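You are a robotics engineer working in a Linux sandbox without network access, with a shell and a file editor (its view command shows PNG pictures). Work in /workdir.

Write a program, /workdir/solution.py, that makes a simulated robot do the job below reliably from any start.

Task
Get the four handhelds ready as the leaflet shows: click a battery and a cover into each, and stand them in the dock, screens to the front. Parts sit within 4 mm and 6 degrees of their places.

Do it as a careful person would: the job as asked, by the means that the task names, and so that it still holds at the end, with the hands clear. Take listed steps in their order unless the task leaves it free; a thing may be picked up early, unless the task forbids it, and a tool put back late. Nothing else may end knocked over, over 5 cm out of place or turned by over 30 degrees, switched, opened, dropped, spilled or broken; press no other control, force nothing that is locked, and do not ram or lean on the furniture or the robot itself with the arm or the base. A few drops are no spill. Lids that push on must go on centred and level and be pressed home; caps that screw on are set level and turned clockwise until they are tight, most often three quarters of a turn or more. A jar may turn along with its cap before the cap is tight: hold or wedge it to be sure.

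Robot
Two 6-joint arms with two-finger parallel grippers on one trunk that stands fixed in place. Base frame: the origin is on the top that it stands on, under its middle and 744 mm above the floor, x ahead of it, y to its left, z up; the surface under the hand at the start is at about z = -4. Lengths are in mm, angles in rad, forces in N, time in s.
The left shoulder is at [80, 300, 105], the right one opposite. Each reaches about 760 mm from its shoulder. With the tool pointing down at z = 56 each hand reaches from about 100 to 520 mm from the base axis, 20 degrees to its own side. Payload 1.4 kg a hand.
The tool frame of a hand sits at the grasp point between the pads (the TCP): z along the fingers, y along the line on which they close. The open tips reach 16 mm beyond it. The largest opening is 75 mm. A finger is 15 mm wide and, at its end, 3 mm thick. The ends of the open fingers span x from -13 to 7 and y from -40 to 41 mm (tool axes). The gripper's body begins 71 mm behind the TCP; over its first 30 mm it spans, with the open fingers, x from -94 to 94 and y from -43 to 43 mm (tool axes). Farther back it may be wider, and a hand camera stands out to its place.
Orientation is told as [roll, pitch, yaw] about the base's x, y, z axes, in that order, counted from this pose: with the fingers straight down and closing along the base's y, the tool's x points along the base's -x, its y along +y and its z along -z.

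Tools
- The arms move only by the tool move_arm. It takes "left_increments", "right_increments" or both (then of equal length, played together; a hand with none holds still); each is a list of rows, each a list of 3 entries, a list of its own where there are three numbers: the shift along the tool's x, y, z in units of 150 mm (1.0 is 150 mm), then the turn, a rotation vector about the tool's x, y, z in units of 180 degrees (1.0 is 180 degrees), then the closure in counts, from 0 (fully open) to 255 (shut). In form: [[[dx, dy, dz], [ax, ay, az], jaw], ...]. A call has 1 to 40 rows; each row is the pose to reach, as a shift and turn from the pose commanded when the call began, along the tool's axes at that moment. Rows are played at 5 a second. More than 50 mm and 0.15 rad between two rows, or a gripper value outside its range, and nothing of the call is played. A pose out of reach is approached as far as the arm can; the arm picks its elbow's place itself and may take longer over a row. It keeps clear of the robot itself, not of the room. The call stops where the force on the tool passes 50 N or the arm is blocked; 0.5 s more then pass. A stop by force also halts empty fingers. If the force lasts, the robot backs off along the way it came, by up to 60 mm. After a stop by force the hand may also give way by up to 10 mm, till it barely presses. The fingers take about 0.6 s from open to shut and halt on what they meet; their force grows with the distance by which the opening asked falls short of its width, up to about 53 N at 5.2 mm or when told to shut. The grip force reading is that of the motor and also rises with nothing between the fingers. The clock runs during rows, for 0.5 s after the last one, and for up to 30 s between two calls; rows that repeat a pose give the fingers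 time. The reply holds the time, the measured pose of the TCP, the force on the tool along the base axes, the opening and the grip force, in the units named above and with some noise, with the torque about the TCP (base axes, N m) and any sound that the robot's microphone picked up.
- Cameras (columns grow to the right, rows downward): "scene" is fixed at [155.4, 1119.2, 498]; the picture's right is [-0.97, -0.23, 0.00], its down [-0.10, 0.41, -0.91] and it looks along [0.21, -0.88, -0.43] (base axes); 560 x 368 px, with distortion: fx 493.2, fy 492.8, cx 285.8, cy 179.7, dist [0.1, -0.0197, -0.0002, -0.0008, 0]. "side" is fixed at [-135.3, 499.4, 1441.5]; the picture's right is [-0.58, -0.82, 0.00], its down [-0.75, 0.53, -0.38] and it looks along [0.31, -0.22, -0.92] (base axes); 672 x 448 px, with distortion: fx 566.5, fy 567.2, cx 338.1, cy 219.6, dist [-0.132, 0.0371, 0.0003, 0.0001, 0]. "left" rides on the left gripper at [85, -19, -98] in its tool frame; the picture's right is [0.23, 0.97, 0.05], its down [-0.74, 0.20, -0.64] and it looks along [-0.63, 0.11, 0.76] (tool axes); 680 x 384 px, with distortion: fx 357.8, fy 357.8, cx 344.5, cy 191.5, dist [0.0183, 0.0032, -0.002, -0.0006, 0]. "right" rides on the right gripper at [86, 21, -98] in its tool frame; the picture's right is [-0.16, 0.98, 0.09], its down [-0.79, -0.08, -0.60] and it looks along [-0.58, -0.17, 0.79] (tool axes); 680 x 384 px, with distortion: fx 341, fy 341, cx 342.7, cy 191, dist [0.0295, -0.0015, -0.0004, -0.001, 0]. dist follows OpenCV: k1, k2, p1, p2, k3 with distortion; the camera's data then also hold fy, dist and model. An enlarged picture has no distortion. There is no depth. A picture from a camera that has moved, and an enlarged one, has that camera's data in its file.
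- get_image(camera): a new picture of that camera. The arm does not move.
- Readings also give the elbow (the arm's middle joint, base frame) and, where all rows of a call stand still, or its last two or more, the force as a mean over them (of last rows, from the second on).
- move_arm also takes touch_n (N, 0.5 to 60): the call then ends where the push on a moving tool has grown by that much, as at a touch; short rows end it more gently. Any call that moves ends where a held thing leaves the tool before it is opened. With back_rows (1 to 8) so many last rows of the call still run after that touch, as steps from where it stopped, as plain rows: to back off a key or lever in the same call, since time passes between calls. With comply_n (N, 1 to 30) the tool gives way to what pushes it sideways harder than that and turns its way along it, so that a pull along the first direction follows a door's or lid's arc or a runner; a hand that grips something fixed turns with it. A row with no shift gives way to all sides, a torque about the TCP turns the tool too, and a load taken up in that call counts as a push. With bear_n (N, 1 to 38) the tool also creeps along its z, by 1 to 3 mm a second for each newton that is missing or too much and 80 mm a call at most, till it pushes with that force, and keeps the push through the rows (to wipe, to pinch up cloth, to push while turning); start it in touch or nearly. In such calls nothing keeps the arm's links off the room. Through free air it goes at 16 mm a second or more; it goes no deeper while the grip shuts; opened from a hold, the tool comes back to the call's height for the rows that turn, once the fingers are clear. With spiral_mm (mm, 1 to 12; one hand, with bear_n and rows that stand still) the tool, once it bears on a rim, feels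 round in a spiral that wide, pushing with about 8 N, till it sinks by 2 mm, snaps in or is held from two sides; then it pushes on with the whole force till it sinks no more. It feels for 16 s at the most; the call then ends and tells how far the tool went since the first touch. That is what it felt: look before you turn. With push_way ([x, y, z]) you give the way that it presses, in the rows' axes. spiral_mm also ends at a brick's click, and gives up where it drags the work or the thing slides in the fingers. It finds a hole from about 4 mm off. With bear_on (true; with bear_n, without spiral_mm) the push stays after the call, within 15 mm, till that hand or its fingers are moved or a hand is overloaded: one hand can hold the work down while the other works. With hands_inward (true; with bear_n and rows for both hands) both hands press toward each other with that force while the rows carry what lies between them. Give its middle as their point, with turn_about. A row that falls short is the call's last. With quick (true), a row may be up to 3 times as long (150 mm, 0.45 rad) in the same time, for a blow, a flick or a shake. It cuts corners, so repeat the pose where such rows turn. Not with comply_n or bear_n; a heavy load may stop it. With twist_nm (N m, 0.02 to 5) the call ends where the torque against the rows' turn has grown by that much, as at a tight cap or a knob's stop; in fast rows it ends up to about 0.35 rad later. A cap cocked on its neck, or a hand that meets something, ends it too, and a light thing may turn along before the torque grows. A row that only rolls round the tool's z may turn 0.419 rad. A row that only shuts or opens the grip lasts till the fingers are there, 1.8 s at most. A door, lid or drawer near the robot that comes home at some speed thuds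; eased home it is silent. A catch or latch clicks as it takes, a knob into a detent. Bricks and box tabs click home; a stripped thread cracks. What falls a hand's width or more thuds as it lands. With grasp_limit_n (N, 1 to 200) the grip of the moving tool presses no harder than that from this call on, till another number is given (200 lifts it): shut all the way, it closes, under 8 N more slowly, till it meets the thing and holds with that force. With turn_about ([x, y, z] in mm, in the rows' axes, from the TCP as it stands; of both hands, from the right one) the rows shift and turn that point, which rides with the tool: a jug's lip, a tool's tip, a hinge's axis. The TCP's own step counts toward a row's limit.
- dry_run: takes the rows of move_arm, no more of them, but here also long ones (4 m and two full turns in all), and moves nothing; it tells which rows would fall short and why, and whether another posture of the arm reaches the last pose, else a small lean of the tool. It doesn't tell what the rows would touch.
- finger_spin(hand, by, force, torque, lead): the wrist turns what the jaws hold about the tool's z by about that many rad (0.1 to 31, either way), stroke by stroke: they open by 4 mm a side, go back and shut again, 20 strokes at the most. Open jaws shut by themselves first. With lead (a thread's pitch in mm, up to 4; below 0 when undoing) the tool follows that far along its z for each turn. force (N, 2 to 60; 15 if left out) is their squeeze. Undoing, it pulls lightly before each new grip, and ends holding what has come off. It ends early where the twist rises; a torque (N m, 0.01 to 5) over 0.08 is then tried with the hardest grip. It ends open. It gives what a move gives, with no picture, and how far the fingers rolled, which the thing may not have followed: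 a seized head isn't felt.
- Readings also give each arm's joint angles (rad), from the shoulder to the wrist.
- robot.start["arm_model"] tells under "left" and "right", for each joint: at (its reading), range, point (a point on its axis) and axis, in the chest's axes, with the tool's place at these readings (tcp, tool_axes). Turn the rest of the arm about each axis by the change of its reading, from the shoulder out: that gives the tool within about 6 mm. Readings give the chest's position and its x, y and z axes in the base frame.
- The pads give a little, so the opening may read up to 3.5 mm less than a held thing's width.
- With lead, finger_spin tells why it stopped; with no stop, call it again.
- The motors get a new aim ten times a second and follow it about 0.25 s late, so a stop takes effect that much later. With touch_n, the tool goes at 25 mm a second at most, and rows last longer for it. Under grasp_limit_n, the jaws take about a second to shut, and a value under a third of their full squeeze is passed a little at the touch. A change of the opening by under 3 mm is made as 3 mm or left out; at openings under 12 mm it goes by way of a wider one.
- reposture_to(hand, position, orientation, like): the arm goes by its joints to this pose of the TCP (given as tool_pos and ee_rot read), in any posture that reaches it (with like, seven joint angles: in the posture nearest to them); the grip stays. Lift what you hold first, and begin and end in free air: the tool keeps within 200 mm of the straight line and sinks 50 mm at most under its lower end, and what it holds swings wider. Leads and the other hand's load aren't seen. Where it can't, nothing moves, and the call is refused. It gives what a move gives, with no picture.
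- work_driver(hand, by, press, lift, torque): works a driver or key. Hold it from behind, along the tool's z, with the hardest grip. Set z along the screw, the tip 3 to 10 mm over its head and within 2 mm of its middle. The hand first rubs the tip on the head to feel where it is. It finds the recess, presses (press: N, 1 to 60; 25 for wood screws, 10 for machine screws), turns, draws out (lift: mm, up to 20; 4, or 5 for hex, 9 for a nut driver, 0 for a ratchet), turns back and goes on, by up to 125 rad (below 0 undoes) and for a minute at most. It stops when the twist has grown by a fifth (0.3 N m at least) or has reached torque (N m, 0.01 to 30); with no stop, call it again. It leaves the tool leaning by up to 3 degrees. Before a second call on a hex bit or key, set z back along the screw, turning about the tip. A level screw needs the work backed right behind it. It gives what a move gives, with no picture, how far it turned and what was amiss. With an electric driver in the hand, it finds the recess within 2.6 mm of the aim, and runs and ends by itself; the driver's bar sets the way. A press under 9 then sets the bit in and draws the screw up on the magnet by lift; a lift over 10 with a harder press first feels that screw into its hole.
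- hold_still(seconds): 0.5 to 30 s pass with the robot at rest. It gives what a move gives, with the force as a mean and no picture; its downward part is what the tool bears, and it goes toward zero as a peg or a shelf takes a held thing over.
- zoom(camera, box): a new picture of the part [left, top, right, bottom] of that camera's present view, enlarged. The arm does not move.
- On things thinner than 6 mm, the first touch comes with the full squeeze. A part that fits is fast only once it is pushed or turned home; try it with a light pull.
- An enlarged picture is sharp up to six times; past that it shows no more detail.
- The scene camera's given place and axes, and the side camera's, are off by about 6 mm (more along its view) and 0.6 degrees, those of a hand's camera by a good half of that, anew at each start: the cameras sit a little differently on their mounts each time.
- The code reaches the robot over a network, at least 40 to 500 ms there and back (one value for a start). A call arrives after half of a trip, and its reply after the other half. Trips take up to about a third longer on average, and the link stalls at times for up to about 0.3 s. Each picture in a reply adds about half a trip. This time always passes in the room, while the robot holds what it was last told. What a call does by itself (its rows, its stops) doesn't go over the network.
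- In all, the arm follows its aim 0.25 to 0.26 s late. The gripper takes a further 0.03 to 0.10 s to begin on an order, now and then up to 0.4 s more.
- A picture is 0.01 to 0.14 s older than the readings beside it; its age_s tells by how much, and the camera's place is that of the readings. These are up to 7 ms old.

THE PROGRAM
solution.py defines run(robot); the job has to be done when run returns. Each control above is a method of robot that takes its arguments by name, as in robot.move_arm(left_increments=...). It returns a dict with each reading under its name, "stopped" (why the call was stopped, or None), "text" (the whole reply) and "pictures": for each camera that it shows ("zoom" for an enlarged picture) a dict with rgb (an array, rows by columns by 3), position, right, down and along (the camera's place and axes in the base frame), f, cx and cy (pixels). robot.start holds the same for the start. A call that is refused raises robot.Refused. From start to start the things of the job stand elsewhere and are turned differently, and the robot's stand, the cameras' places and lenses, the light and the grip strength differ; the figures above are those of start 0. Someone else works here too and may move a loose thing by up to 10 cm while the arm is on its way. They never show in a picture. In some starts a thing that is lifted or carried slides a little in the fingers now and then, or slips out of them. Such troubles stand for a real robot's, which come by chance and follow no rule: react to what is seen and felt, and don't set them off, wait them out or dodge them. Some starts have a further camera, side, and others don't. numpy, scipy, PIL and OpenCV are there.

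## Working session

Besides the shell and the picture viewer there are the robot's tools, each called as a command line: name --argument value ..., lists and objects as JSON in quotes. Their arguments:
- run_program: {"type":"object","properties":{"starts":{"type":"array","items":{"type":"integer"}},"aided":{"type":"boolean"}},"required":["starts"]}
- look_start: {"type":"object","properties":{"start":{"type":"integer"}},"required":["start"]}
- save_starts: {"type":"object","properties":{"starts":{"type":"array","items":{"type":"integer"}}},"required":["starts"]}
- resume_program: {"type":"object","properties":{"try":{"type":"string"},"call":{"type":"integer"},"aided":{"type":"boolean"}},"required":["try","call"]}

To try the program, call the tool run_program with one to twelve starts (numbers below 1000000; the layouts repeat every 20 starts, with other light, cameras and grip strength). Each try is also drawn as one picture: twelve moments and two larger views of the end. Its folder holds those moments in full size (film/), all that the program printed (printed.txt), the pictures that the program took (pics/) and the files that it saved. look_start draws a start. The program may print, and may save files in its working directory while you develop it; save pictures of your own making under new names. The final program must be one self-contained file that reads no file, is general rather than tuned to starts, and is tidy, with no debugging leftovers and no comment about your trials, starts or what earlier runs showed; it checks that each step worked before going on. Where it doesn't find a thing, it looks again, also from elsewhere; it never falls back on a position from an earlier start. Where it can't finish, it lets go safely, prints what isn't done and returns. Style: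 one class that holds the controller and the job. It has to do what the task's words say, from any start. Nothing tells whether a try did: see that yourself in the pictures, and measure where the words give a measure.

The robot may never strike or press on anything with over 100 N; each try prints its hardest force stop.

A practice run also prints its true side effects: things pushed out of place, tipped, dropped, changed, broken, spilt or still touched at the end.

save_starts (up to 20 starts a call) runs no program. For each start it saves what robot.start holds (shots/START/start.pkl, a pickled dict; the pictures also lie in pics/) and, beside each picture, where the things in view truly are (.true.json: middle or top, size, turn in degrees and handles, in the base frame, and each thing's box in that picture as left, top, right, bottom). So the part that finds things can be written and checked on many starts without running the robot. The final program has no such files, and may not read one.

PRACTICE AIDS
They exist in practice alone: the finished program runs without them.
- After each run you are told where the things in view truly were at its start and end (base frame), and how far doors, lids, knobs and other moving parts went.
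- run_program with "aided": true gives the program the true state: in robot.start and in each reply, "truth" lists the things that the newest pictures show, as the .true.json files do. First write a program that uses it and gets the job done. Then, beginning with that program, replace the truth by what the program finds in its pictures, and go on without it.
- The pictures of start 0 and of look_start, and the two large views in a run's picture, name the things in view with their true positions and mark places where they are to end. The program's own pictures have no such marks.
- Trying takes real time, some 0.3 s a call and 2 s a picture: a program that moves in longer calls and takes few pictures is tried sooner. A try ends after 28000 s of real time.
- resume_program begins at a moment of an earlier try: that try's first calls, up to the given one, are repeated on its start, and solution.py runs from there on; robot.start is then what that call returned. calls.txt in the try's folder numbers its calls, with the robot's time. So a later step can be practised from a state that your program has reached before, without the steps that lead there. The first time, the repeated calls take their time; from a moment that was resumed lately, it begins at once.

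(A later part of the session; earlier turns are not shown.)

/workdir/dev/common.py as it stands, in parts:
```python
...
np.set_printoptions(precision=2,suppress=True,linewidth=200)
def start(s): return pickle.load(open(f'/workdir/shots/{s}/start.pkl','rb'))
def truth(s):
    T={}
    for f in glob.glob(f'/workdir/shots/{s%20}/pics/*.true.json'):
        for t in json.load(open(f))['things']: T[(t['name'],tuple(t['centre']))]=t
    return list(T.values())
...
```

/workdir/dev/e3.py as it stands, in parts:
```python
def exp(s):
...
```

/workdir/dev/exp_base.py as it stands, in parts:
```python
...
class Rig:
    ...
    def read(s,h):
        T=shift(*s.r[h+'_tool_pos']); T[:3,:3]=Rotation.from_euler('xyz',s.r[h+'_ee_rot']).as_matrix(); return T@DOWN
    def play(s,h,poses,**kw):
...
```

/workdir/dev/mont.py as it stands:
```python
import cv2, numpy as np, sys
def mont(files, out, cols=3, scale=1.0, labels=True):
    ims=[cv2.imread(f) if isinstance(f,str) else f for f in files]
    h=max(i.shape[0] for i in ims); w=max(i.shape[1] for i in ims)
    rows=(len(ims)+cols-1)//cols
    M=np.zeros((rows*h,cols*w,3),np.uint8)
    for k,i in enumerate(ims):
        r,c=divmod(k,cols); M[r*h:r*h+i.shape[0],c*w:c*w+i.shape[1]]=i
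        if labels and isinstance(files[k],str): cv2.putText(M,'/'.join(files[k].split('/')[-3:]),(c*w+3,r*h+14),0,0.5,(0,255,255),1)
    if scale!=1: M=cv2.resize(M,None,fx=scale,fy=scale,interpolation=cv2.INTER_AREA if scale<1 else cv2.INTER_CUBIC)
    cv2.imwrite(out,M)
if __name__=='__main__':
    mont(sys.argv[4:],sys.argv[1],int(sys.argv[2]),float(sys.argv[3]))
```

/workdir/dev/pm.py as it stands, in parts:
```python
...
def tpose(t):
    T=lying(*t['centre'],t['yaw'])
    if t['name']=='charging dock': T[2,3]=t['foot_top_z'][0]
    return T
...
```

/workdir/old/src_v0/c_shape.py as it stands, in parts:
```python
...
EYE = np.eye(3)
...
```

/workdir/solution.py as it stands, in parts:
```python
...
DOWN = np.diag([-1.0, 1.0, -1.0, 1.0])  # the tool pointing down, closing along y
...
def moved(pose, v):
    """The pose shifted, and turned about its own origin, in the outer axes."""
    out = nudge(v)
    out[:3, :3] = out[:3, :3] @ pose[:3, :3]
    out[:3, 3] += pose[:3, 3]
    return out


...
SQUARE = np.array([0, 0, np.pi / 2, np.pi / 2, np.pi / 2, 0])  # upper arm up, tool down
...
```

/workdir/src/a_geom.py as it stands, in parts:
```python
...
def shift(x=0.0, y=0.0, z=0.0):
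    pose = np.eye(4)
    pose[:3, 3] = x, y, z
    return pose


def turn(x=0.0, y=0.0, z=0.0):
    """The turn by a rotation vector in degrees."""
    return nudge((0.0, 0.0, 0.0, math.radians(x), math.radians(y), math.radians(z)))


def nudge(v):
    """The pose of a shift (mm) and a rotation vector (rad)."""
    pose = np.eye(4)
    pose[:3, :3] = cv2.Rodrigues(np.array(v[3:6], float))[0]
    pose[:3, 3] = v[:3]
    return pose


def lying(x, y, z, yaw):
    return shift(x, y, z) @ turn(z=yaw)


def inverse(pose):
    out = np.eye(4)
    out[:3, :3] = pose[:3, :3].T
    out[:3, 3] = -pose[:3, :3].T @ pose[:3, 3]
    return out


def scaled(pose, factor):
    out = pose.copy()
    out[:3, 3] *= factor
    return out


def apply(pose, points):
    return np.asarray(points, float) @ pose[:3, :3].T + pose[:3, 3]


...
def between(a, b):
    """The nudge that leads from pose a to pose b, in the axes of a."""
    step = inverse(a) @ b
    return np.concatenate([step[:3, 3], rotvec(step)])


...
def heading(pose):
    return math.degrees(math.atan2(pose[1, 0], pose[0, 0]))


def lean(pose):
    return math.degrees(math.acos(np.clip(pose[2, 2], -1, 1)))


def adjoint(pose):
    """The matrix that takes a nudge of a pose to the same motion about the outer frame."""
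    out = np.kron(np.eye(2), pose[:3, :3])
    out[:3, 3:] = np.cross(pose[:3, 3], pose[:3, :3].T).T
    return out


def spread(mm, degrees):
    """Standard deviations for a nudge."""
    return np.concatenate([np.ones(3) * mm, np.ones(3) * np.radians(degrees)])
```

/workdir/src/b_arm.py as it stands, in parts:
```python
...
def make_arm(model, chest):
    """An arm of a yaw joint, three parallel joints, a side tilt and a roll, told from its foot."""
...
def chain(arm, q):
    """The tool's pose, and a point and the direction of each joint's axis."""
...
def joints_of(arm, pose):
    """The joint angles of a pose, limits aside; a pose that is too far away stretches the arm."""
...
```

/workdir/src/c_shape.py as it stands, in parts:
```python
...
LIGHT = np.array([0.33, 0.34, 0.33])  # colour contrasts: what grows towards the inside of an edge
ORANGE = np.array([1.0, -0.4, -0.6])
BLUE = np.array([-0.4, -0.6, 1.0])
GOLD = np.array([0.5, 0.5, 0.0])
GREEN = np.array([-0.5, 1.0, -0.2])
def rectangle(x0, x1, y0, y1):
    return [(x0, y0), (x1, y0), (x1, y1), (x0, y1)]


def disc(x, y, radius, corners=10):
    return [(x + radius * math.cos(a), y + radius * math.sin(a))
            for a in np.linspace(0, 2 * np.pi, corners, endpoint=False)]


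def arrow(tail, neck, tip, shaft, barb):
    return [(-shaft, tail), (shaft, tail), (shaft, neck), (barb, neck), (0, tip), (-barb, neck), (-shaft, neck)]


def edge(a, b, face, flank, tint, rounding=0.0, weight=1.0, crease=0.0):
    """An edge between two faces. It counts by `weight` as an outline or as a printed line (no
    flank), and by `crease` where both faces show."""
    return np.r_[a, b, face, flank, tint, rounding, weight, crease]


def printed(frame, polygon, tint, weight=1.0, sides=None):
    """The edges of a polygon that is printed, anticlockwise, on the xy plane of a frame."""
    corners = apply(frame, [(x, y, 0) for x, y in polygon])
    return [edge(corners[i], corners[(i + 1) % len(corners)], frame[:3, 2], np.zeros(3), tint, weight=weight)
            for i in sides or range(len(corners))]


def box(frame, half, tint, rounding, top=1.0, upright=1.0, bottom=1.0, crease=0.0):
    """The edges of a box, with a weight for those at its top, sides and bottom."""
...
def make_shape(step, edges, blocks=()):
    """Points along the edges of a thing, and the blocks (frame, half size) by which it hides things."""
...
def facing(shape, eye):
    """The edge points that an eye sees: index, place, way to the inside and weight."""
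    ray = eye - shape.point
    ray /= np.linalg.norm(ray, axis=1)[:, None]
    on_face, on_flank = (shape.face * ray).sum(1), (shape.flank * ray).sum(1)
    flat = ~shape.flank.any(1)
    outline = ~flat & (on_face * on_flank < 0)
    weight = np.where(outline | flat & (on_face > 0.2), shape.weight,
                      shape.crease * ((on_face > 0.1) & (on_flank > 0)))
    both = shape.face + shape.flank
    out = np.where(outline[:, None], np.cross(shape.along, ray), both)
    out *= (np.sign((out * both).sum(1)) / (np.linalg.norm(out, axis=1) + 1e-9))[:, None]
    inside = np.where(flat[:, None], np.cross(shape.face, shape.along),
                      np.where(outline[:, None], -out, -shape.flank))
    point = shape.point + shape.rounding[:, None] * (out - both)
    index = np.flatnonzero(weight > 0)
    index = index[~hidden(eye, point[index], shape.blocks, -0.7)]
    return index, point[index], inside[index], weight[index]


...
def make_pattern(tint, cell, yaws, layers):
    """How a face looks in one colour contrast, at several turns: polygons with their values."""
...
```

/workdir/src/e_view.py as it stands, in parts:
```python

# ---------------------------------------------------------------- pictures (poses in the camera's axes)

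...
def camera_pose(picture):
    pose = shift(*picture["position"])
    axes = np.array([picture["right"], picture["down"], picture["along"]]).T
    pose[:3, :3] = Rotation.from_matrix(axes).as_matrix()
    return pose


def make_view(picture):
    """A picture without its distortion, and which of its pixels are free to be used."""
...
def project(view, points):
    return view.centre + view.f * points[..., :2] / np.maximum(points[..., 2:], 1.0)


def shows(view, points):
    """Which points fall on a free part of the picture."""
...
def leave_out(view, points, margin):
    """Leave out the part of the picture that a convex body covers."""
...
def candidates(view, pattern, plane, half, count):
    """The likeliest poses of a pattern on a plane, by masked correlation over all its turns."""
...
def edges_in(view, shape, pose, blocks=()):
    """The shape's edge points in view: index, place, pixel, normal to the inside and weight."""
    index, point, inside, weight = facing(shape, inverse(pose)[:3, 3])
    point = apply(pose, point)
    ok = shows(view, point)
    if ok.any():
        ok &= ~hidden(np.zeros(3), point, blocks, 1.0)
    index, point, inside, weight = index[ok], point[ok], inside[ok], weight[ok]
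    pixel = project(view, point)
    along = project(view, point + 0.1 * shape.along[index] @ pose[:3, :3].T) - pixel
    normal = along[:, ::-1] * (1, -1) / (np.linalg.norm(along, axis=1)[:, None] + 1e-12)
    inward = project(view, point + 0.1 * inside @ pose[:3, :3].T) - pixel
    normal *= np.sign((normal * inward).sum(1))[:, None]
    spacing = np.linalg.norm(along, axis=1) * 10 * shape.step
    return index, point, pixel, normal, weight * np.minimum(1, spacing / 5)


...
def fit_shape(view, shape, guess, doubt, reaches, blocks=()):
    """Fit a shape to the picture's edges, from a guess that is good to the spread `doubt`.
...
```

View /workdir/dev/m1.png

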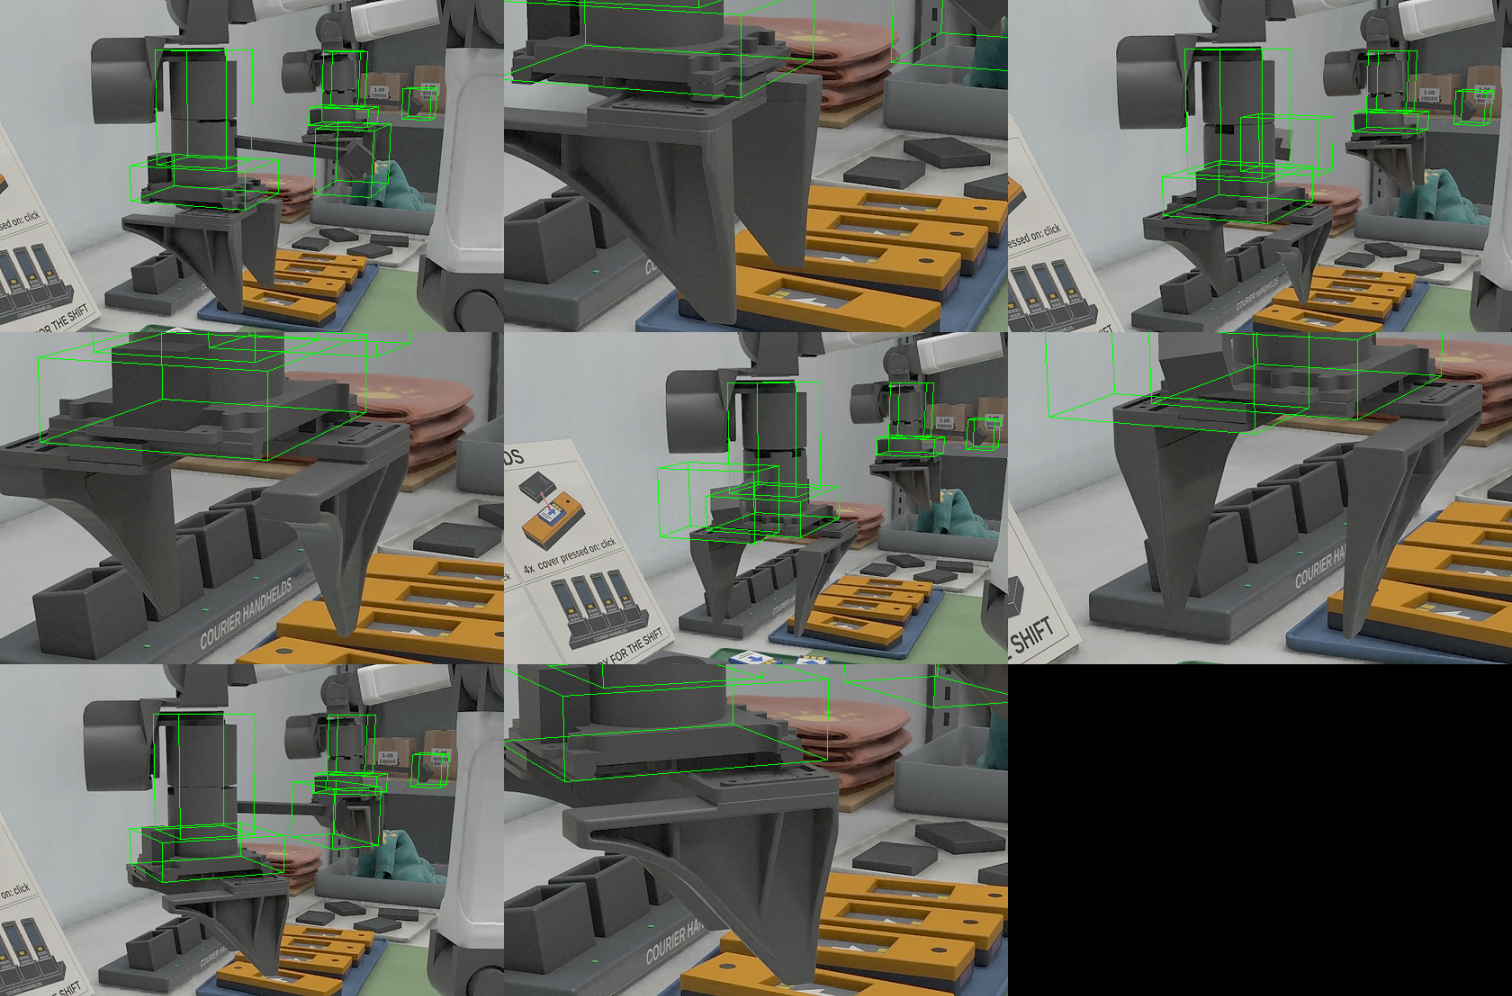

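```bash
cd /workdir && cat > src/d_models.py <<'E'


# ---------------------------------------------------------------- the things, at their largest size
# x runs across a thing, y the way its arrow points, z out of its back; the dock's y is its rear.

ORIGIN = np.eye(4)
BATTERY_SEAT = shift(z=11.0)
COVER_SEAT = shift(z=16.5)
MOUTHS = [shift(85 * k, 1.3, 58.6) @ turn(x=-10) for k in (-1.5, -0.5, 0.5, 1.5)]


def make_kind(name, step, edges, solids, blocks=None, score=0.75):
    """A kind of thing: its shape, the boxes that it fills, and the score that a sight of it needs."""
    solids = [(frame, np.array(half, float)) for frame, half in solids]
    return SimpleNamespace(name=name, shape=make_shape(step, edges, blocks or solids), solids=solids,
                           half=solids[0][1], score=score)


def battery_edges(frame, bottom):
    top = frame @ shift(z=7.1)
    edges = box(frame, (18.5, 27.5, 7), BLUE, 1.0, bottom=bottom)
    edges += printed(top, rectangle(-16.6, 16.6, -25.5, 15.25), GOLD)
    edges += printed(top, rectangle(-16.6, 16.6, 15.25, 25.3), -BLUE, 0.3, (1, 2, 3))
    edges += printed(top, arrow(-10.25, -0.1, 12.25, 3.9, 11.6), -GOLD)
    edges += printed(top, rectangle(-13, 7, -20.9, -18.8), -LIGHT, 0.5, (0, 2))
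    edges += printed(top, rectangle(-13, 13, -16.25, -14.15), -LIGHT, 0.5, (0, 2))
    for x in (-8.6, 0, 8.6):
        edges += printed(top, rectangle(x - 3.4, x + 3.4, 16.75, 24.6), GOLD)
    return edges


def cover_edges(frame, tint):
    return box(frame, (24, 34, 5.45), tint, 1.15, bottom=0.6)


def handheld_edges():
    edges = box(shift(z=6.45), (27, 75, 4.55), ORANGE, 1.1, bottom=0, upright=0.5, crease=0.2)
    edges += printed(shift(z=11.3), disc(0, 58.2, 5), -ORANGE)
    for yaw, a, b in ((0, 26, 75), (90, 74, 27), (180, 26, 75), (270, 74, 27)):
        edges += printed(turn(z=yaw) @ shift(y=-b) @ turn(x=90), rectangle(-a, a, 1.9, 11), ORANGE, 0.5, (0,))
    return edges


def rim_edges(frame, a, b, tint, rounding, weight, crease):
    """The rim of a hollow with the half sizes a and b."""
    sides = [(frame @ turn(z=yaw), *half) for yaw, half in zip((0, 90, 180, 270), [(a, b), (b, a)] * 2)]
    return [edge(apply(side, (-c, -d, 0)), apply(side, (c, -d, 0)), side[:3, 2], side[:3, 1], tint, rounding,
                 weight, crease) for side, c, d in sides]


def bay_edges():
    edges = rim_edges(shift(z=11), 18.8, 28.1, ORANGE, 1.1, 1.0, 0.2)
    edges += printed(shift(z=4.3), arrow(-10.9, -0.3, 13.15, 4.5, 12.9), LIGHT)
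    for x in (-9.3, 0, 9.3):
        edges += printed(shift(z=4.3), rectangle(x - 3.7, x + 3.7, 17.7, 26.05), GOLD)
    return edges


def make_dock():
    edges, blocks = box(shift(z=11), (180, 50, 11), -LIGHT, 2.5, bottom=0.5), [(shift(z=11), (179, 49, 10.5))]
    for mouth in MOUTHS:
        edges += box(mouth @ shift(z=-17), (35, 18, 17), -LIGHT, 2.3, bottom=0)
        edges += rim_edges(mouth, 28.2, 12.2, LIGHT, 1.5, 0.7, 0.4)
        edges += printed(shift(z=22.9), disc(mouth[0, 3], -38.4, 2.35, 6), GREEN, 3)
        for side in (1, -1):
            blocks += [(mouth @ shift(0, 15 * side, -22), (35, 2.5, 21.5)),
                       (mouth @ shift(32 * side, 0, -22), (2.5, 18, 21.5))]
    solids = [(shift(z=11), (180, 50, 11))] + [(mouth @ shift(z=-20), (35, 18, 20)) for mouth in MOUTHS]
    return make_kind("dock", 4.0, edges, solids, blocks, 0.62)


BODY = (ORIGIN, (27, 75, 11))
BATTERY = make_kind("battery", 2.5, battery_edges(ORIGIN, 0.3), [(ORIGIN, (18.5, 27.5, 7))])
COVER = make_kind("cover", 2.5, cover_edges(ORIGIN, -LIGHT), [(ORIGIN, (24, 34, 5.5))], score=0.85)
EMPTY = make_kind("empty handheld", 3.0, handheld_edges() + bay_edges(), [BODY],
                  [(shift(z=-4), (27, 75, 7))] + [(shift(k * 23.15, 0, 7), (3.85, 75, 4)) for k in (1, -1)]
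                  + [(shift(0, k * 51.65, 7), (27, 23.35, 4)) for k in (1, -1)])
LOADED = make_kind("handheld with battery", 3.0, handheld_edges() + battery_edges(BATTERY_SEAT, 0),
                   [BODY, (BATTERY_SEAT, BATTERY.half)])
CLOSED = make_kind("handheld with cover", 3.0, handheld_edges() + cover_edges(COVER_SEAT, -ORANGE),
                   [BODY, (COVER_SEAT, COVER.half)])
DOCK = make_dock()
HANDHELDS = (EMPTY, LOADED, CLOSED)

# What to search a picture for: a pattern, its height over the floor, and what it may turn out to be.
SEARCHES = [
    (make_pattern(-LIGHT, 6, range(-135, -44, 3),
                  [(rectangle(-200, 200, -70, 80), 0), (rectangle(-180, 180, -58, 55), 1)]),
     14, [(DOCK, shift(x, y, -18)) for x in range(-60, 61, 15) for y in (-10, 10)]),
    (make_pattern(ORANGE, 3, range(0, 180, 6),
                  [(rectangle(-35, 35, -85, 85), 0), (rectangle(-27, 27, -75, 75), 1),
                   (rectangle(-20, 20, -29, 29), 0)]),
     22, [(kind, lying(0, 0, -11, yaw)) for kind in HANDHELDS for yaw in (0, 180)]),
    (make_pattern(GOLD, 2, range(0, 360, 12),
                  [(rectangle(-23, 23, -32, 32), 0), (rectangle(-17, 17, -26, 15), 1),
                   (arrow(-10.5, 0, 12.5, 4, 12), 0.1), (rectangle(-12.5, 12.5, 17, 25), 0.6),
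                   (rectangle(-13, 11, -21, -14.5), 0.5)]),
     14, [(BATTERY, shift(z=-7))]),
    (make_pattern(-LIGHT, 3, range(0, 180, 10), [(rectangle(-35, 35, -45, 45), 0), (rectangle(-26, 26, -36, 36), 1)]),
     5.5, [(COVER, ORIGIN)]),
]


# ---------------------------------------------------------------- the hand (y from a finger's pad outward)

FINGER = [(-40, 1.25, -22.5), (-8.1, -0.15, 14.7), (3.65, 0.2, 16.45), (4.5, 2.8, 16.6), (4.7, 7.6, -11.3),
          (4.85, 16.85, -33.7)]
FINGER_HULLS = (FINGER[:5] + [(5, 0, -22)],
                [FINGER[0], FINGER[4], (5, 0, -11), (5, 24, -44), (5, 28, -56), (5, 28, -75), (5, 0, -75),
                 (-90, 1, -58), (-90, 1, -75)])
FINGER_BALLS = np.array([(-6.5, 1.5, 13.4, 1.5), (3, 1.5, 15, 1.5)] + [
    (x, radius, z, radius) for z, radius, back, count in (
        (7, 2.2, -12, 2), (0, 2.8, -18, 3), (-12, 4, -27, 3), (-25, 6.5, -36, 3), (-40, 10, -47, 3),
        (-60, 13.5, -80, 4)) for x in np.linspace(back, 5 - radius, count)])
PALM_BALLS = [(x, y, -85, 18) for x in (-80, -44, -8) for y in (-29, 0, 29)] + [
    (-44, 0, -120, 34), (-44, 0, -150, 36), (-44, 0, -185, 38), (5, 0, -125, 16), (30, 0, -122, 16), (55, 0, -118, 16)]


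def on_finger(points, side, opening):
    """Points of a finger in the tool's axes."""
    points = np.array(points, float)
    points[:, 1] = side * (points[:, 1] + opening / 2)
    return points


def finger_shape(opening, eye):
    """The outline of both fingers as the hand's camera sees it."""
    edges = []
    for side in (1, -1):
        corners = on_finger(FINGER[0 if opening / 2 - side * eye[1] > 6 else 2:], side, opening)[::-side]
        edges += [edge(a, b, (0.66, 0, -0.75), np.zeros(3), -LIGHT, weight=3 if np.linalg.norm(a - b) < 5 else 1)
                  for a, b in zip(corners, corners[1:])]
    return make_shape(1.0, edges)
E
cat > src/j1_belief.py <<'E'


# ---------------------------------------------------------------- the controller and the job

NEAR = (8, 5, 3, 2, 2)  # how many pixels the rounds of a fit search for an edge
FAR = (16, 12, 8, 6, 4, 3, 2, 2)
PLAY = math.radians(0.12)  # by how much a joint strays from its steady error
MODEL_NOISE = np.diag(spread((0.15, 0.15, 0.3), 0.15) ** 2)


class Job:
    def __init__(self, robot):
        self.robot = robot
        self.unknowns, self.cov, self.things = [], np.zeros((0, 0)), []
        self.size = self.unknown(np.array([0.97]), [0.04])
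        self.floor = self.unknown(np.zeros(1), [10.0])
        self.hands = [self.make_hand("left", 1), self.make_hand("right", -1)]
        self.note(robot.start)

    def make_hand(self, name, side):
        start = self.robot.start
        arm = make_arm(start["arm_model"][name], np.array(start["chest position"]))
        hand = SimpleNamespace(name=name, side=side, arm=arm, jaw=0, q=SQUARE)
        hand.base = self.unknown(arm.foot, spread((10, 4, 3), (0.4, 1, 0.6)))
        hand.bias = self.unknown(np.zeros(6), np.radians([0.1, 0.7, 0.7, 3, 3, 3]))
        hand.play = self.unknown(np.zeros(6), [PLAY] * 6)
        hand.flange = self.unknown(ORIGIN, spread((1, 0.5, 2), 0.15))
        mount = inverse(self.reading(start, hand)) @ camera_pose(start["pictures"][name])
        hand.camera = self.unknown(mount, spread((2.5, 2.5, 4), 0.25), holder=hand)
        return hand

    # ------------------------------------------------------------ what is known

    def unknown(self, value, doubt, **fields):
        """Add a pose or a vector to the filter."""
        slot = slice(len(self.cov), len(self.cov) + len(doubt))
        self.cov = linalg.block_diag(self.cov, np.diag(np.square(doubt)))
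        self.unknowns.append(SimpleNamespace(slot=slot, value=value, **fields))
        return self.unknowns[-1]

    def loosen(self, unknown, doubt, keep=1.0):
        """Add doubt to an unknown, of whose ties to the others the share `keep` stays."""
        self.cov[unknown.slot] *= keep
        self.cov[:, unknown.slot] *= keep
        self.cov[unknown.slot, unknown.slot] += np.diag(np.square(doubt))

    def observe(self, rows, miss, noise, gate=np.inf):
        """Take in a measurement, unless it is less likely than the gate allows."""
        link = self.cov @ rows.T
        weight = np.linalg.inv(rows @ link + noise)
        if miss @ weight @ miss > gate:
            return False
        step = link @ weight @ miss
        self.cov -= link @ weight @ link.T
        self.cov = (self.cov + self.cov.T) / 2
        for unknown in self.unknowns:
            change = step[unknown.slot]
            unknown.value = unknown.value @ nudge(change) if unknown.value.ndim == 2 else unknown.value + change
        return True

    @staticmethod
    def reading(reply, hand):
        pose = shift(*reply[hand.name + "_tool_pos"])
        pose[:3, :3] = Rotation.from_euler("xyz", reply[hand.name + "_ee_rot"]).as_matrix()
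        return pose @ DOWN

    def note(self, reply):
        """Take in the readings of a reply."""
        self.reply = reply
        for hand in self.hands:
            q = joints_of(hand.arm, inverse(hand.arm.foot) @ self.reading(reply, hand))
            keep = math.exp(-2 * np.linalg.norm(q - hand.q))
            hand.play.value = hand.play.value * keep
            self.loosen(hand.play, [PLAY * math.sqrt(1 - keep ** 2)] * 6, keep)
            hand.q, hand.opening = q, reply[hand.name + "_opening"]
            hand.force = np.array(reply[hand.name + "_force"])

    @property
    def scale(self):
        return self.size.value[0]

    def other(self, hand):
        return self.hands[hand is self.hands[0]]

    def load(self, hand):
        return next((thing for thing in self.things if thing.holder is hand), None)

    def of_kind(self, *kinds):
        return [thing for thing in self.things if thing.kind in kinds]

    @staticmethod
    def tool(hand):
        """Where the tool truly is."""
        return hand.base.value @ chain(hand.arm, hand.q + hand.bias.value + hand.play.value)[0] @ hand.flange.value

    @staticmethod
    def joints(hand, pose):
        """What the joints read when the tool truly is at a pose."""
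        q = joints_of(hand.arm, inverse(hand.base.value) @ pose @ inverse(hand.flange.value))
        return q - hand.bias.value - hand.play.value

    def where(self, body):
        return self.tool(body.holder) @ body.value if body.holder else body.value

    def motion(self, body):
        """How a thing or a camera moves in the room with each of the unknowns."""
        rows, hand = np.zeros((6, len(self.cov))), body.holder
        rows[:, body.slot] = adjoint(self.where(body))
        if hand:
            _, points, axes = chain(hand.arm, hand.q + hand.bias.value)
            base = rows[:, hand.base.slot] = adjoint(hand.base.value)
            rows[:, hand.bias.slot] = rows[:, hand.play.slot] = base @ np.c_[np.cross(points, axes), axes].T
            rows[:, hand.flange.slot] = adjoint(self.tool(hand))
        return rows

    def put(self, thing, pose, holder, doubt):
        """Believe afresh that a thing is at a pose, held by a hand or by none."""
        thing.holder, thing.value = holder, inverse(self.tool(holder)) @ pose if holder else pose
        self.loosen(thing, doubt, 0.0)

    def settle(self, thing):
        """Use that a thing lies level, and at the height of the trays' floors, where that agrees with its look."""
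        pose, rows = thing.value, np.zeros((3, len(self.cov)))
        rows[:, thing.slot] = np.kron(np.eye(2), pose[:3, :3])[2:5]
        if self.observe(rows[1:], np.cross(pose[:3, 2], EYE[2])[:2] * pose[2, 2], np.eye(2) * 0.002 ** 2, 14):
            height = -4 if thing.kind is DOCK else thing.kind.half[2]
            rows[0, self.floor.slot], rows[0, self.size.slot] = -1, -height
            self.observe(rows[:1], self.floor.value + height * self.scale - thing.value[2, 3], 0.3 ** 2, 12)

    def solids(self, things, grow=0.0):
        """The boxes that things fill, in the room."""
        return [(self.where(thing) @ scaled(frame, self.scale), half * self.scale + grow)
                for thing in things for frame, half in thing.kind.solids]
E
cat > src/j2_look.py <<'E'

    # ------------------------------------------------------------ looking

    def as_seen(self, view, pose):
        """A pose in the camera's axes, as far away as it would be for a thing of the model's size."""
        return scaled(inverse(self.where(view.hand.camera)) @ pose, 1 / self.scale)

    def in_room(self, view, pose):
        return self.where(view.hand.camera) @ scaled(pose, self.scale)

    def screens(self, view, but=None):
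        """The boxes that may hide something in a view."""
        return [(self.as_seen(view, frame), half / self.scale)
                for frame, half in self.solids(thing for thing in self.things if thing is not but)]

    def photograph(self, hand, mount=False):
        """A new view without the robot's own parts; with `mount`, the fingers tell how the camera sits."""
        view = make_view(self.robot.get_image(camera=hand.name)["pictures"][hand.name])
        view.hand, view.found, view.missed = hand, [], []
        if mount:
            guess = inverse(hand.camera.value)
            fit = fit_shape(view, finger_shape(hand.opening, hand.camera.value[:3, 3]), guess,
                            spread((3, 3, 5), 0.3), (25, 16, 10, 6, 4, 3, 2))
            if fit.score > 0.8:
                rows = np.zeros((6, len(self.cov)))
                rows[:, hand.camera.slot] = -adjoint(hand.camera.value)
                self.observe(rows[:3], between(guess, fit.pose)[:3], fit.noise[:3, :3] + 0.3 ** 2 * EYE, 25)
        back = inverse(hand.camera.value)
        for side, hull in itertools.product((1, -1), FINGER_HULLS):
            leave_out(view, apply(back, on_finger(hull, side, hand.opening)), 4)
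        leave_out(view, apply(back, list(itertools.product((8, -90), (-62, 62), (-64, -100)))), 2)
        other, back = self.other(hand), inverse(self.where(hand.camera))
        for ball in self.balls(other, other.q, other.opening):
            middle = apply(back, ball[:3])
            if middle[2] > ball[3] + 10:
                radius = view.f * (ball[3] + 4) * np.linalg.norm(middle) / middle[2] ** 2
                cv2.circle(view.free, [int(p) for p in project(view, middle)], int(radius), 0, -1)
        return view

    def absorb(self, view, thing, fit):
        """Take in the sight of a thing; where it doesn't agree with the belief, the thing has moved."""
        for gate in (30, np.inf):
            pose = self.where(thing)
            guess = self.as_seen(view, pose)
            rows = adjoint(inverse(pose)) @ (self.motion(thing) - self.motion(view.hand.camera))
            rows[:3, self.size.slot] = inverse(guess)[:3, 3:]
            rows[:3] /= self.scale
            if not thing.fresh or gate == np.inf:
                if self.observe(rows, between(guess, fit.pose), fit.noise + MODEL_NOISE, gate):
                    break
            self.put(thing, self.in_room(view, fit.pose), thing.holder, spread(100, 30))
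            thing.fresh = True
        if thing.fresh and not thing.holder:
            self.settle(thing)
        thing.fresh = False
        view.found.append(thing)

    def look(self, hand, mount=False):
        """Take a picture and measure the known things in it."""
        view = self.photograph(hand, mount)
        for thing in sorted(self.things, key=lambda thing: np.linalg.norm(self.as_seen(view, self.where(thing))[:3, 3])):
            guess, shape = self.as_seen(view, self.where(thing)), thing.kind.shape
            if shows(view, apply(guess, shape.point)).mean() < 0.15:
                continue
            screens = self.screens(view, thing)
            for reaches in (NEAR, FAR):
                fit = fit_shape(view, shape, guess, spread(8, 4), reaches, screens)
                if fit.score > thing.kind.score and fit.support > 25:
                    self.absorb(view, thing, fit)
                    break
            else:
                if fit.amount > 40 and fit.score < 0.5:
                    view.missed.append(thing)
        return view

    def scan(self, view):
        """Search a view for things that are new or not where they were."""
        for pattern, height, options in SEARCHES:
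            plane = shift(*self.tool(view.hand)[:2, 3], self.floor.value[0] + height * self.scale)
            for spot in candidates(view, pattern, self.as_seen(view, plane), (300, 300), 2 if height == 14 and len(options) > 1 else 6):
                if inside(self.in_room(view, spot)[:3, 3], self.solids(view.found, 6)):
                    continue
                screens = self.screens_of(view, [t for t in self.things if t.holder or t in view.found])
                fit, kind = max(((fit_shape(view, kind.shape, spot @ pose, spread(20, (5, 5, 12)), FAR, screens), kind)
                                 for kind, pose in options), key=lambda option: option[0].score * option[0].support ** 0.3)
                if fit.score > kind.score + 0.05 and fit.support > 0.18 * kind.shape.weight.sum():
                    self.discover(view, kind, fit)

    def screens_of(self, view, things):
        return [(self.as_seen(view, frame), half / self.scale) for frame, half in self.solids(things)]

    def discover(self, view, kind, fit):
        """Believe in a newly seen thing, and no longer in those whose place it takes."""
        pose = self.in_room(view, fit.pose)
        if kind is DOCK and any(thing.kind is DOCK for thing in view.found):
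            return
        thing = self.unknown(pose, spread(100, 30), kind=kind, holder=None, fresh=True)
        self.things = [old for old in self.things if old.holder or old in view.found or not (
            old.kind is DOCK if kind is DOCK else inside(old.value[:3, 3], self.solids([thing], 6)))] + [thing]
        self.absorb(view, thing, fit)
E
cat >> src/c_shape.py <<'E'


def distances(points, frame, half):
    """How far points are from a box; below 0 inside it."""
    beyond = np.abs(apply(inverse(frame), points)) - half
    return np.linalg.norm(np.maximum(beyond, 0), axis=-1) + np.minimum(beyond.max(-1), 0)


def inside(point, boxes):
    return any(distances(point, frame, half) < 0 for frame, half in boxes)
E
sed -i 's/    inside = np.where(flat/    inward = np.where(flat/; s/return index, point\[index\], inside\[index\]/return index, point[index], inward[index]/' src/c_shape.py
sed -i 's/index, point, inside, weight = facing/index, point, inward, weight = facing/; s/index, point, inside, weight = index\[ok\], point\[ok\], inside\[ok\]/index, point, inward, weight = index[ok], point[ok], inward[ok]/; s/point + 0.1 \* inside @/point + 0.1 * inward @/' src/e_view.py
cat > src/j3_move.py <<'E'

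    # ------------------------------------------------------------ moving

    @staticmethod
    def balls(hand, q, opening):
        """Balls (x, y, z, radius) that fill an arm from the fingers to the elbow."""
        pose, points, axes = chain(hand.arm, q + hand.bias.value + hand.play.value)
        balls = np.r_[on_finger(FINGER_BALLS, 1, opening), on_finger(FINGER_BALLS, -1, opening), PALM_BALLS,
                      [[*apply(hand.camera.value, (0, 0, -12)), 32]]]
        balls[:, :3] = apply(pose @ hand.flange.value, balls[:, :3])
        links = [[*(points[4] + 28 * axes[4]), 42]] + [[*p, 40] for p in np.linspace(points[3], points[2], 6)]
        balls = np.r_[balls, links]
        balls[:, :3] = apply(hand.base.value, balls[:, :3])
        return balls
E
cat > dev/lib.py <<'E'
import pickle, json, glob, sys, os, time
_src=''.join(open(f).read() for f in sorted(glob.glob('/workdir/src/*.py')))
open('/tmp/built.py','w').write(_src); exec(compile(_src,'/tmp/built.py','exec'))
np.set_printoptions(precision=2,suppress=True,linewidth=200)
sys.path.insert(0,'/workdir/dev')
from mont import mont
def start(s): return pickle.load(open(f'/workdir/shots/{s}/start.pkl','rb'))
def truth(s):
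    T={}
    for f in glob.glob(f'/workdir/shots/{s%20}/pics/*.true.json')+glob.glob(f'/workdir/shots/{s%20+20}/pics/*.true.json'):
        for t in json.load(open(f))['things']:
            if not any(k[0]==t['name'] and abs(k[1][0]-t['centre'][0])+abs(k[1][1]-t['centre'][1])<30 for k in T): T[(t['name'],tuple(t['centre']))]=t
    return list(T.values())
def tpose(t):
    T=lying(*t['centre'],t['yaw'])
    if t['name']=='charging dock': T[2,3]=t['foot_top_z'][0]
    return T
def draw(view,items,k=2,gamma=.7):
    o=cv2.resize(np.clip(view.rgb,0,255).astype(np.uint8)[...,::-1],None,fx=k,fy=k,interpolation=cv2.INTER_CUBIC)
    o=(255*(o/255.)**gamma).astype(np.uint8)
    cs,_=cv2.findContours(cv2.resize(view.free,None,fx=k,fy=k,interpolation=0),cv2.RETR_LIST,1); cv2.drawContours(o,cs,-1,(255,0,255),1)
    for it in items:
        sh,T=it[:2]; i,P,px,n,w=edges_in(view,sh,T,it[3] if len(it)>3 else ())
        for p in px: cv2.circle(o,tuple(np.rint(((p+.5)*k-.5)*16).astype(int)),12,(0,255,0),-1,cv2.LINE_AA,4)
        if len(it)>2 and len(px): cv2.putText(o,it[2],tuple((px.mean(0)*k).astype(int)),0,0.5,(255,255,0),2)
    return o
def show(job):
    for t in sorted(job.things,key=lambda t:t.kind.name):
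        P=job.where(t); print('   ',t.kind.name,P[:3,3].round(1),round(heading(P),1),round(lean(P),1),np.sqrt(np.diag(job.cov)[t.slot])[:3].round(1))
E
cat > dev/t1.py <<'E'
from lib import *
class Fake:
    def get_image(s,camera): return {'pictures':{camera:s.pic}}
for n in sys.argv[1:]:
    st,log=pickle.load(open(f'../runs/006_start{n}/log.pkl','rb')); r=Fake(); r.start=st; job=Job(r)
    pics=[l for l in log if l[0]=='pic']; T=truth(int(n))
    oput=job.put; 
    def put(t,*a):
        if not t.fresh: print('      moved',t.kind.name,between(job.where(t),a[0])*[1,1,1,57,57,57])
        oput(t,*a)
    job.put=put
    for i,l in enumerate(pics):
        if i%21 in (1,2,3): continue
        t0=time.time(); job.note(l[3]); r.pic=l[2]; h=job.hands[l[1]=='right']; v=job.look(h,True); k=len(v.found); t1=time.time()
        if i%21<11: job.scan(v)
        if len(v.found)>k or v.missed: print(i,'%.1f %.1f'%(t1-t0,time.time()-t1),'found',k,'new',[t.kind.name for t in v.found[k:]],'missed',[t.kind.name for t in v.missed],'s %.4f'%job.scale,job.floor.value,np.degrees(h.bias.value).round(1))
    print('START',n,'scale',round(job.scale,4),[t['size'][0]/360 for t in T if 'dock' in t['name']],[len(job.of_kind(k)) for k in (DOCK,EMPTY,LOADED,CLOSED,BATTERY,COVER)])
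E
cd dev; export OMP_NUM_THREADS=1 OPENBLAS_NUM_THREADS=1; python t1.py 4 14
```

```text
0 0.0 2.6 found 0 new ['dock'] missed [] s 0.9713 [0.36] [ 0.  -0.1 -0.  -1.1  0.9 -0.6]
4 0.0 3.0 found 1 new ['empty handheld', 'empty handheld', 'battery', 'battery', 'battery', 'battery'] missed [] s 0.9886 [-1.06] [ 0.  -0.1 -0.1 -0.5 -0.1 -1.7]
7 0.1 2.2 found 7 new ['empty handheld', 'empty handheld'] missed [] s 0.9858 [-1.77] [ 0.   0.5 -0.2 -0.9 -0.6 -1.7]
21 0.1 2.2 found 0 new ['dock'] missed ['dock'] s 0.9789 [-2.49] [-0.  -0.  -0.  -3.1 -0.2  0.1]
25 0.1 2.4 found 1 new ['empty handheld', 'empty handheld', 'cover', 'cover', 'cover'] missed ['empty handheld', 'empty handheld', 'empty handheld'] s 0.9793 [-1.62] [-0.   0.1 -0.2 -2.3 -2.2 -2.1]
26 0.0 2.0 found 3 new ['cover'] missed [] s 0.9793 [-1.51] [-0.   0.3 -0.2 -2.4 -2.7 -2. ]
START 4 scale 0.9788 [0.9777777777777777] [1, 4, 0, 0, 4, 4]
4 0.0 3.0 found 0 new ['empty handheld', 'empty handheld', 'empty handheld', 'battery', 'battery', 'battery', 'battery'] missed [] s 0.8942 [20.76] [ 0.   0.   0.1 -5.7 -0.6 -2.3]
5 0.1 2.0 found 0 new ['battery', 'battery', 'battery'] missed ['battery', 'battery', 'battery'] s 0.8988 [20.87] [ 0.   0.2  0.2 -5.4 -1.2 -2. ]
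7 0.1 2.9 found 7 new ['empty handheld'] missed [] s 0.9938 [1.33] [-0.   0.   0.2 -5.4 -1.   0.6]
8 0.0 2.7 found 3 new ['dock'] missed [] s 0.9919 [1.73] [-0.  -0.   0.4 -5.6 -0.9  0.6]
      moved empty handheld [-0.3  -0.21  1.08 -0.51  1.11  0.93]
25 0.1 2.4 found 5 new ['cover', 'cover', 'cover'] missed [] s 0.9935 [2.53] [-0.   0.4 -0.   1.4 -0.7 -2.4]
26 0.0 2.3 found 2 new ['cover'] missed [] s 0.9935 [2.96] [-0.   0.4  0.3  2.1 -1.  -2.4]
      moved cover [-0.75  1.63  3.28 -2.66  0.97 -0.73]
START 14 scale 0.991 [0.9888888888888889] [1, 4, 0, 0, 4, 4]
```

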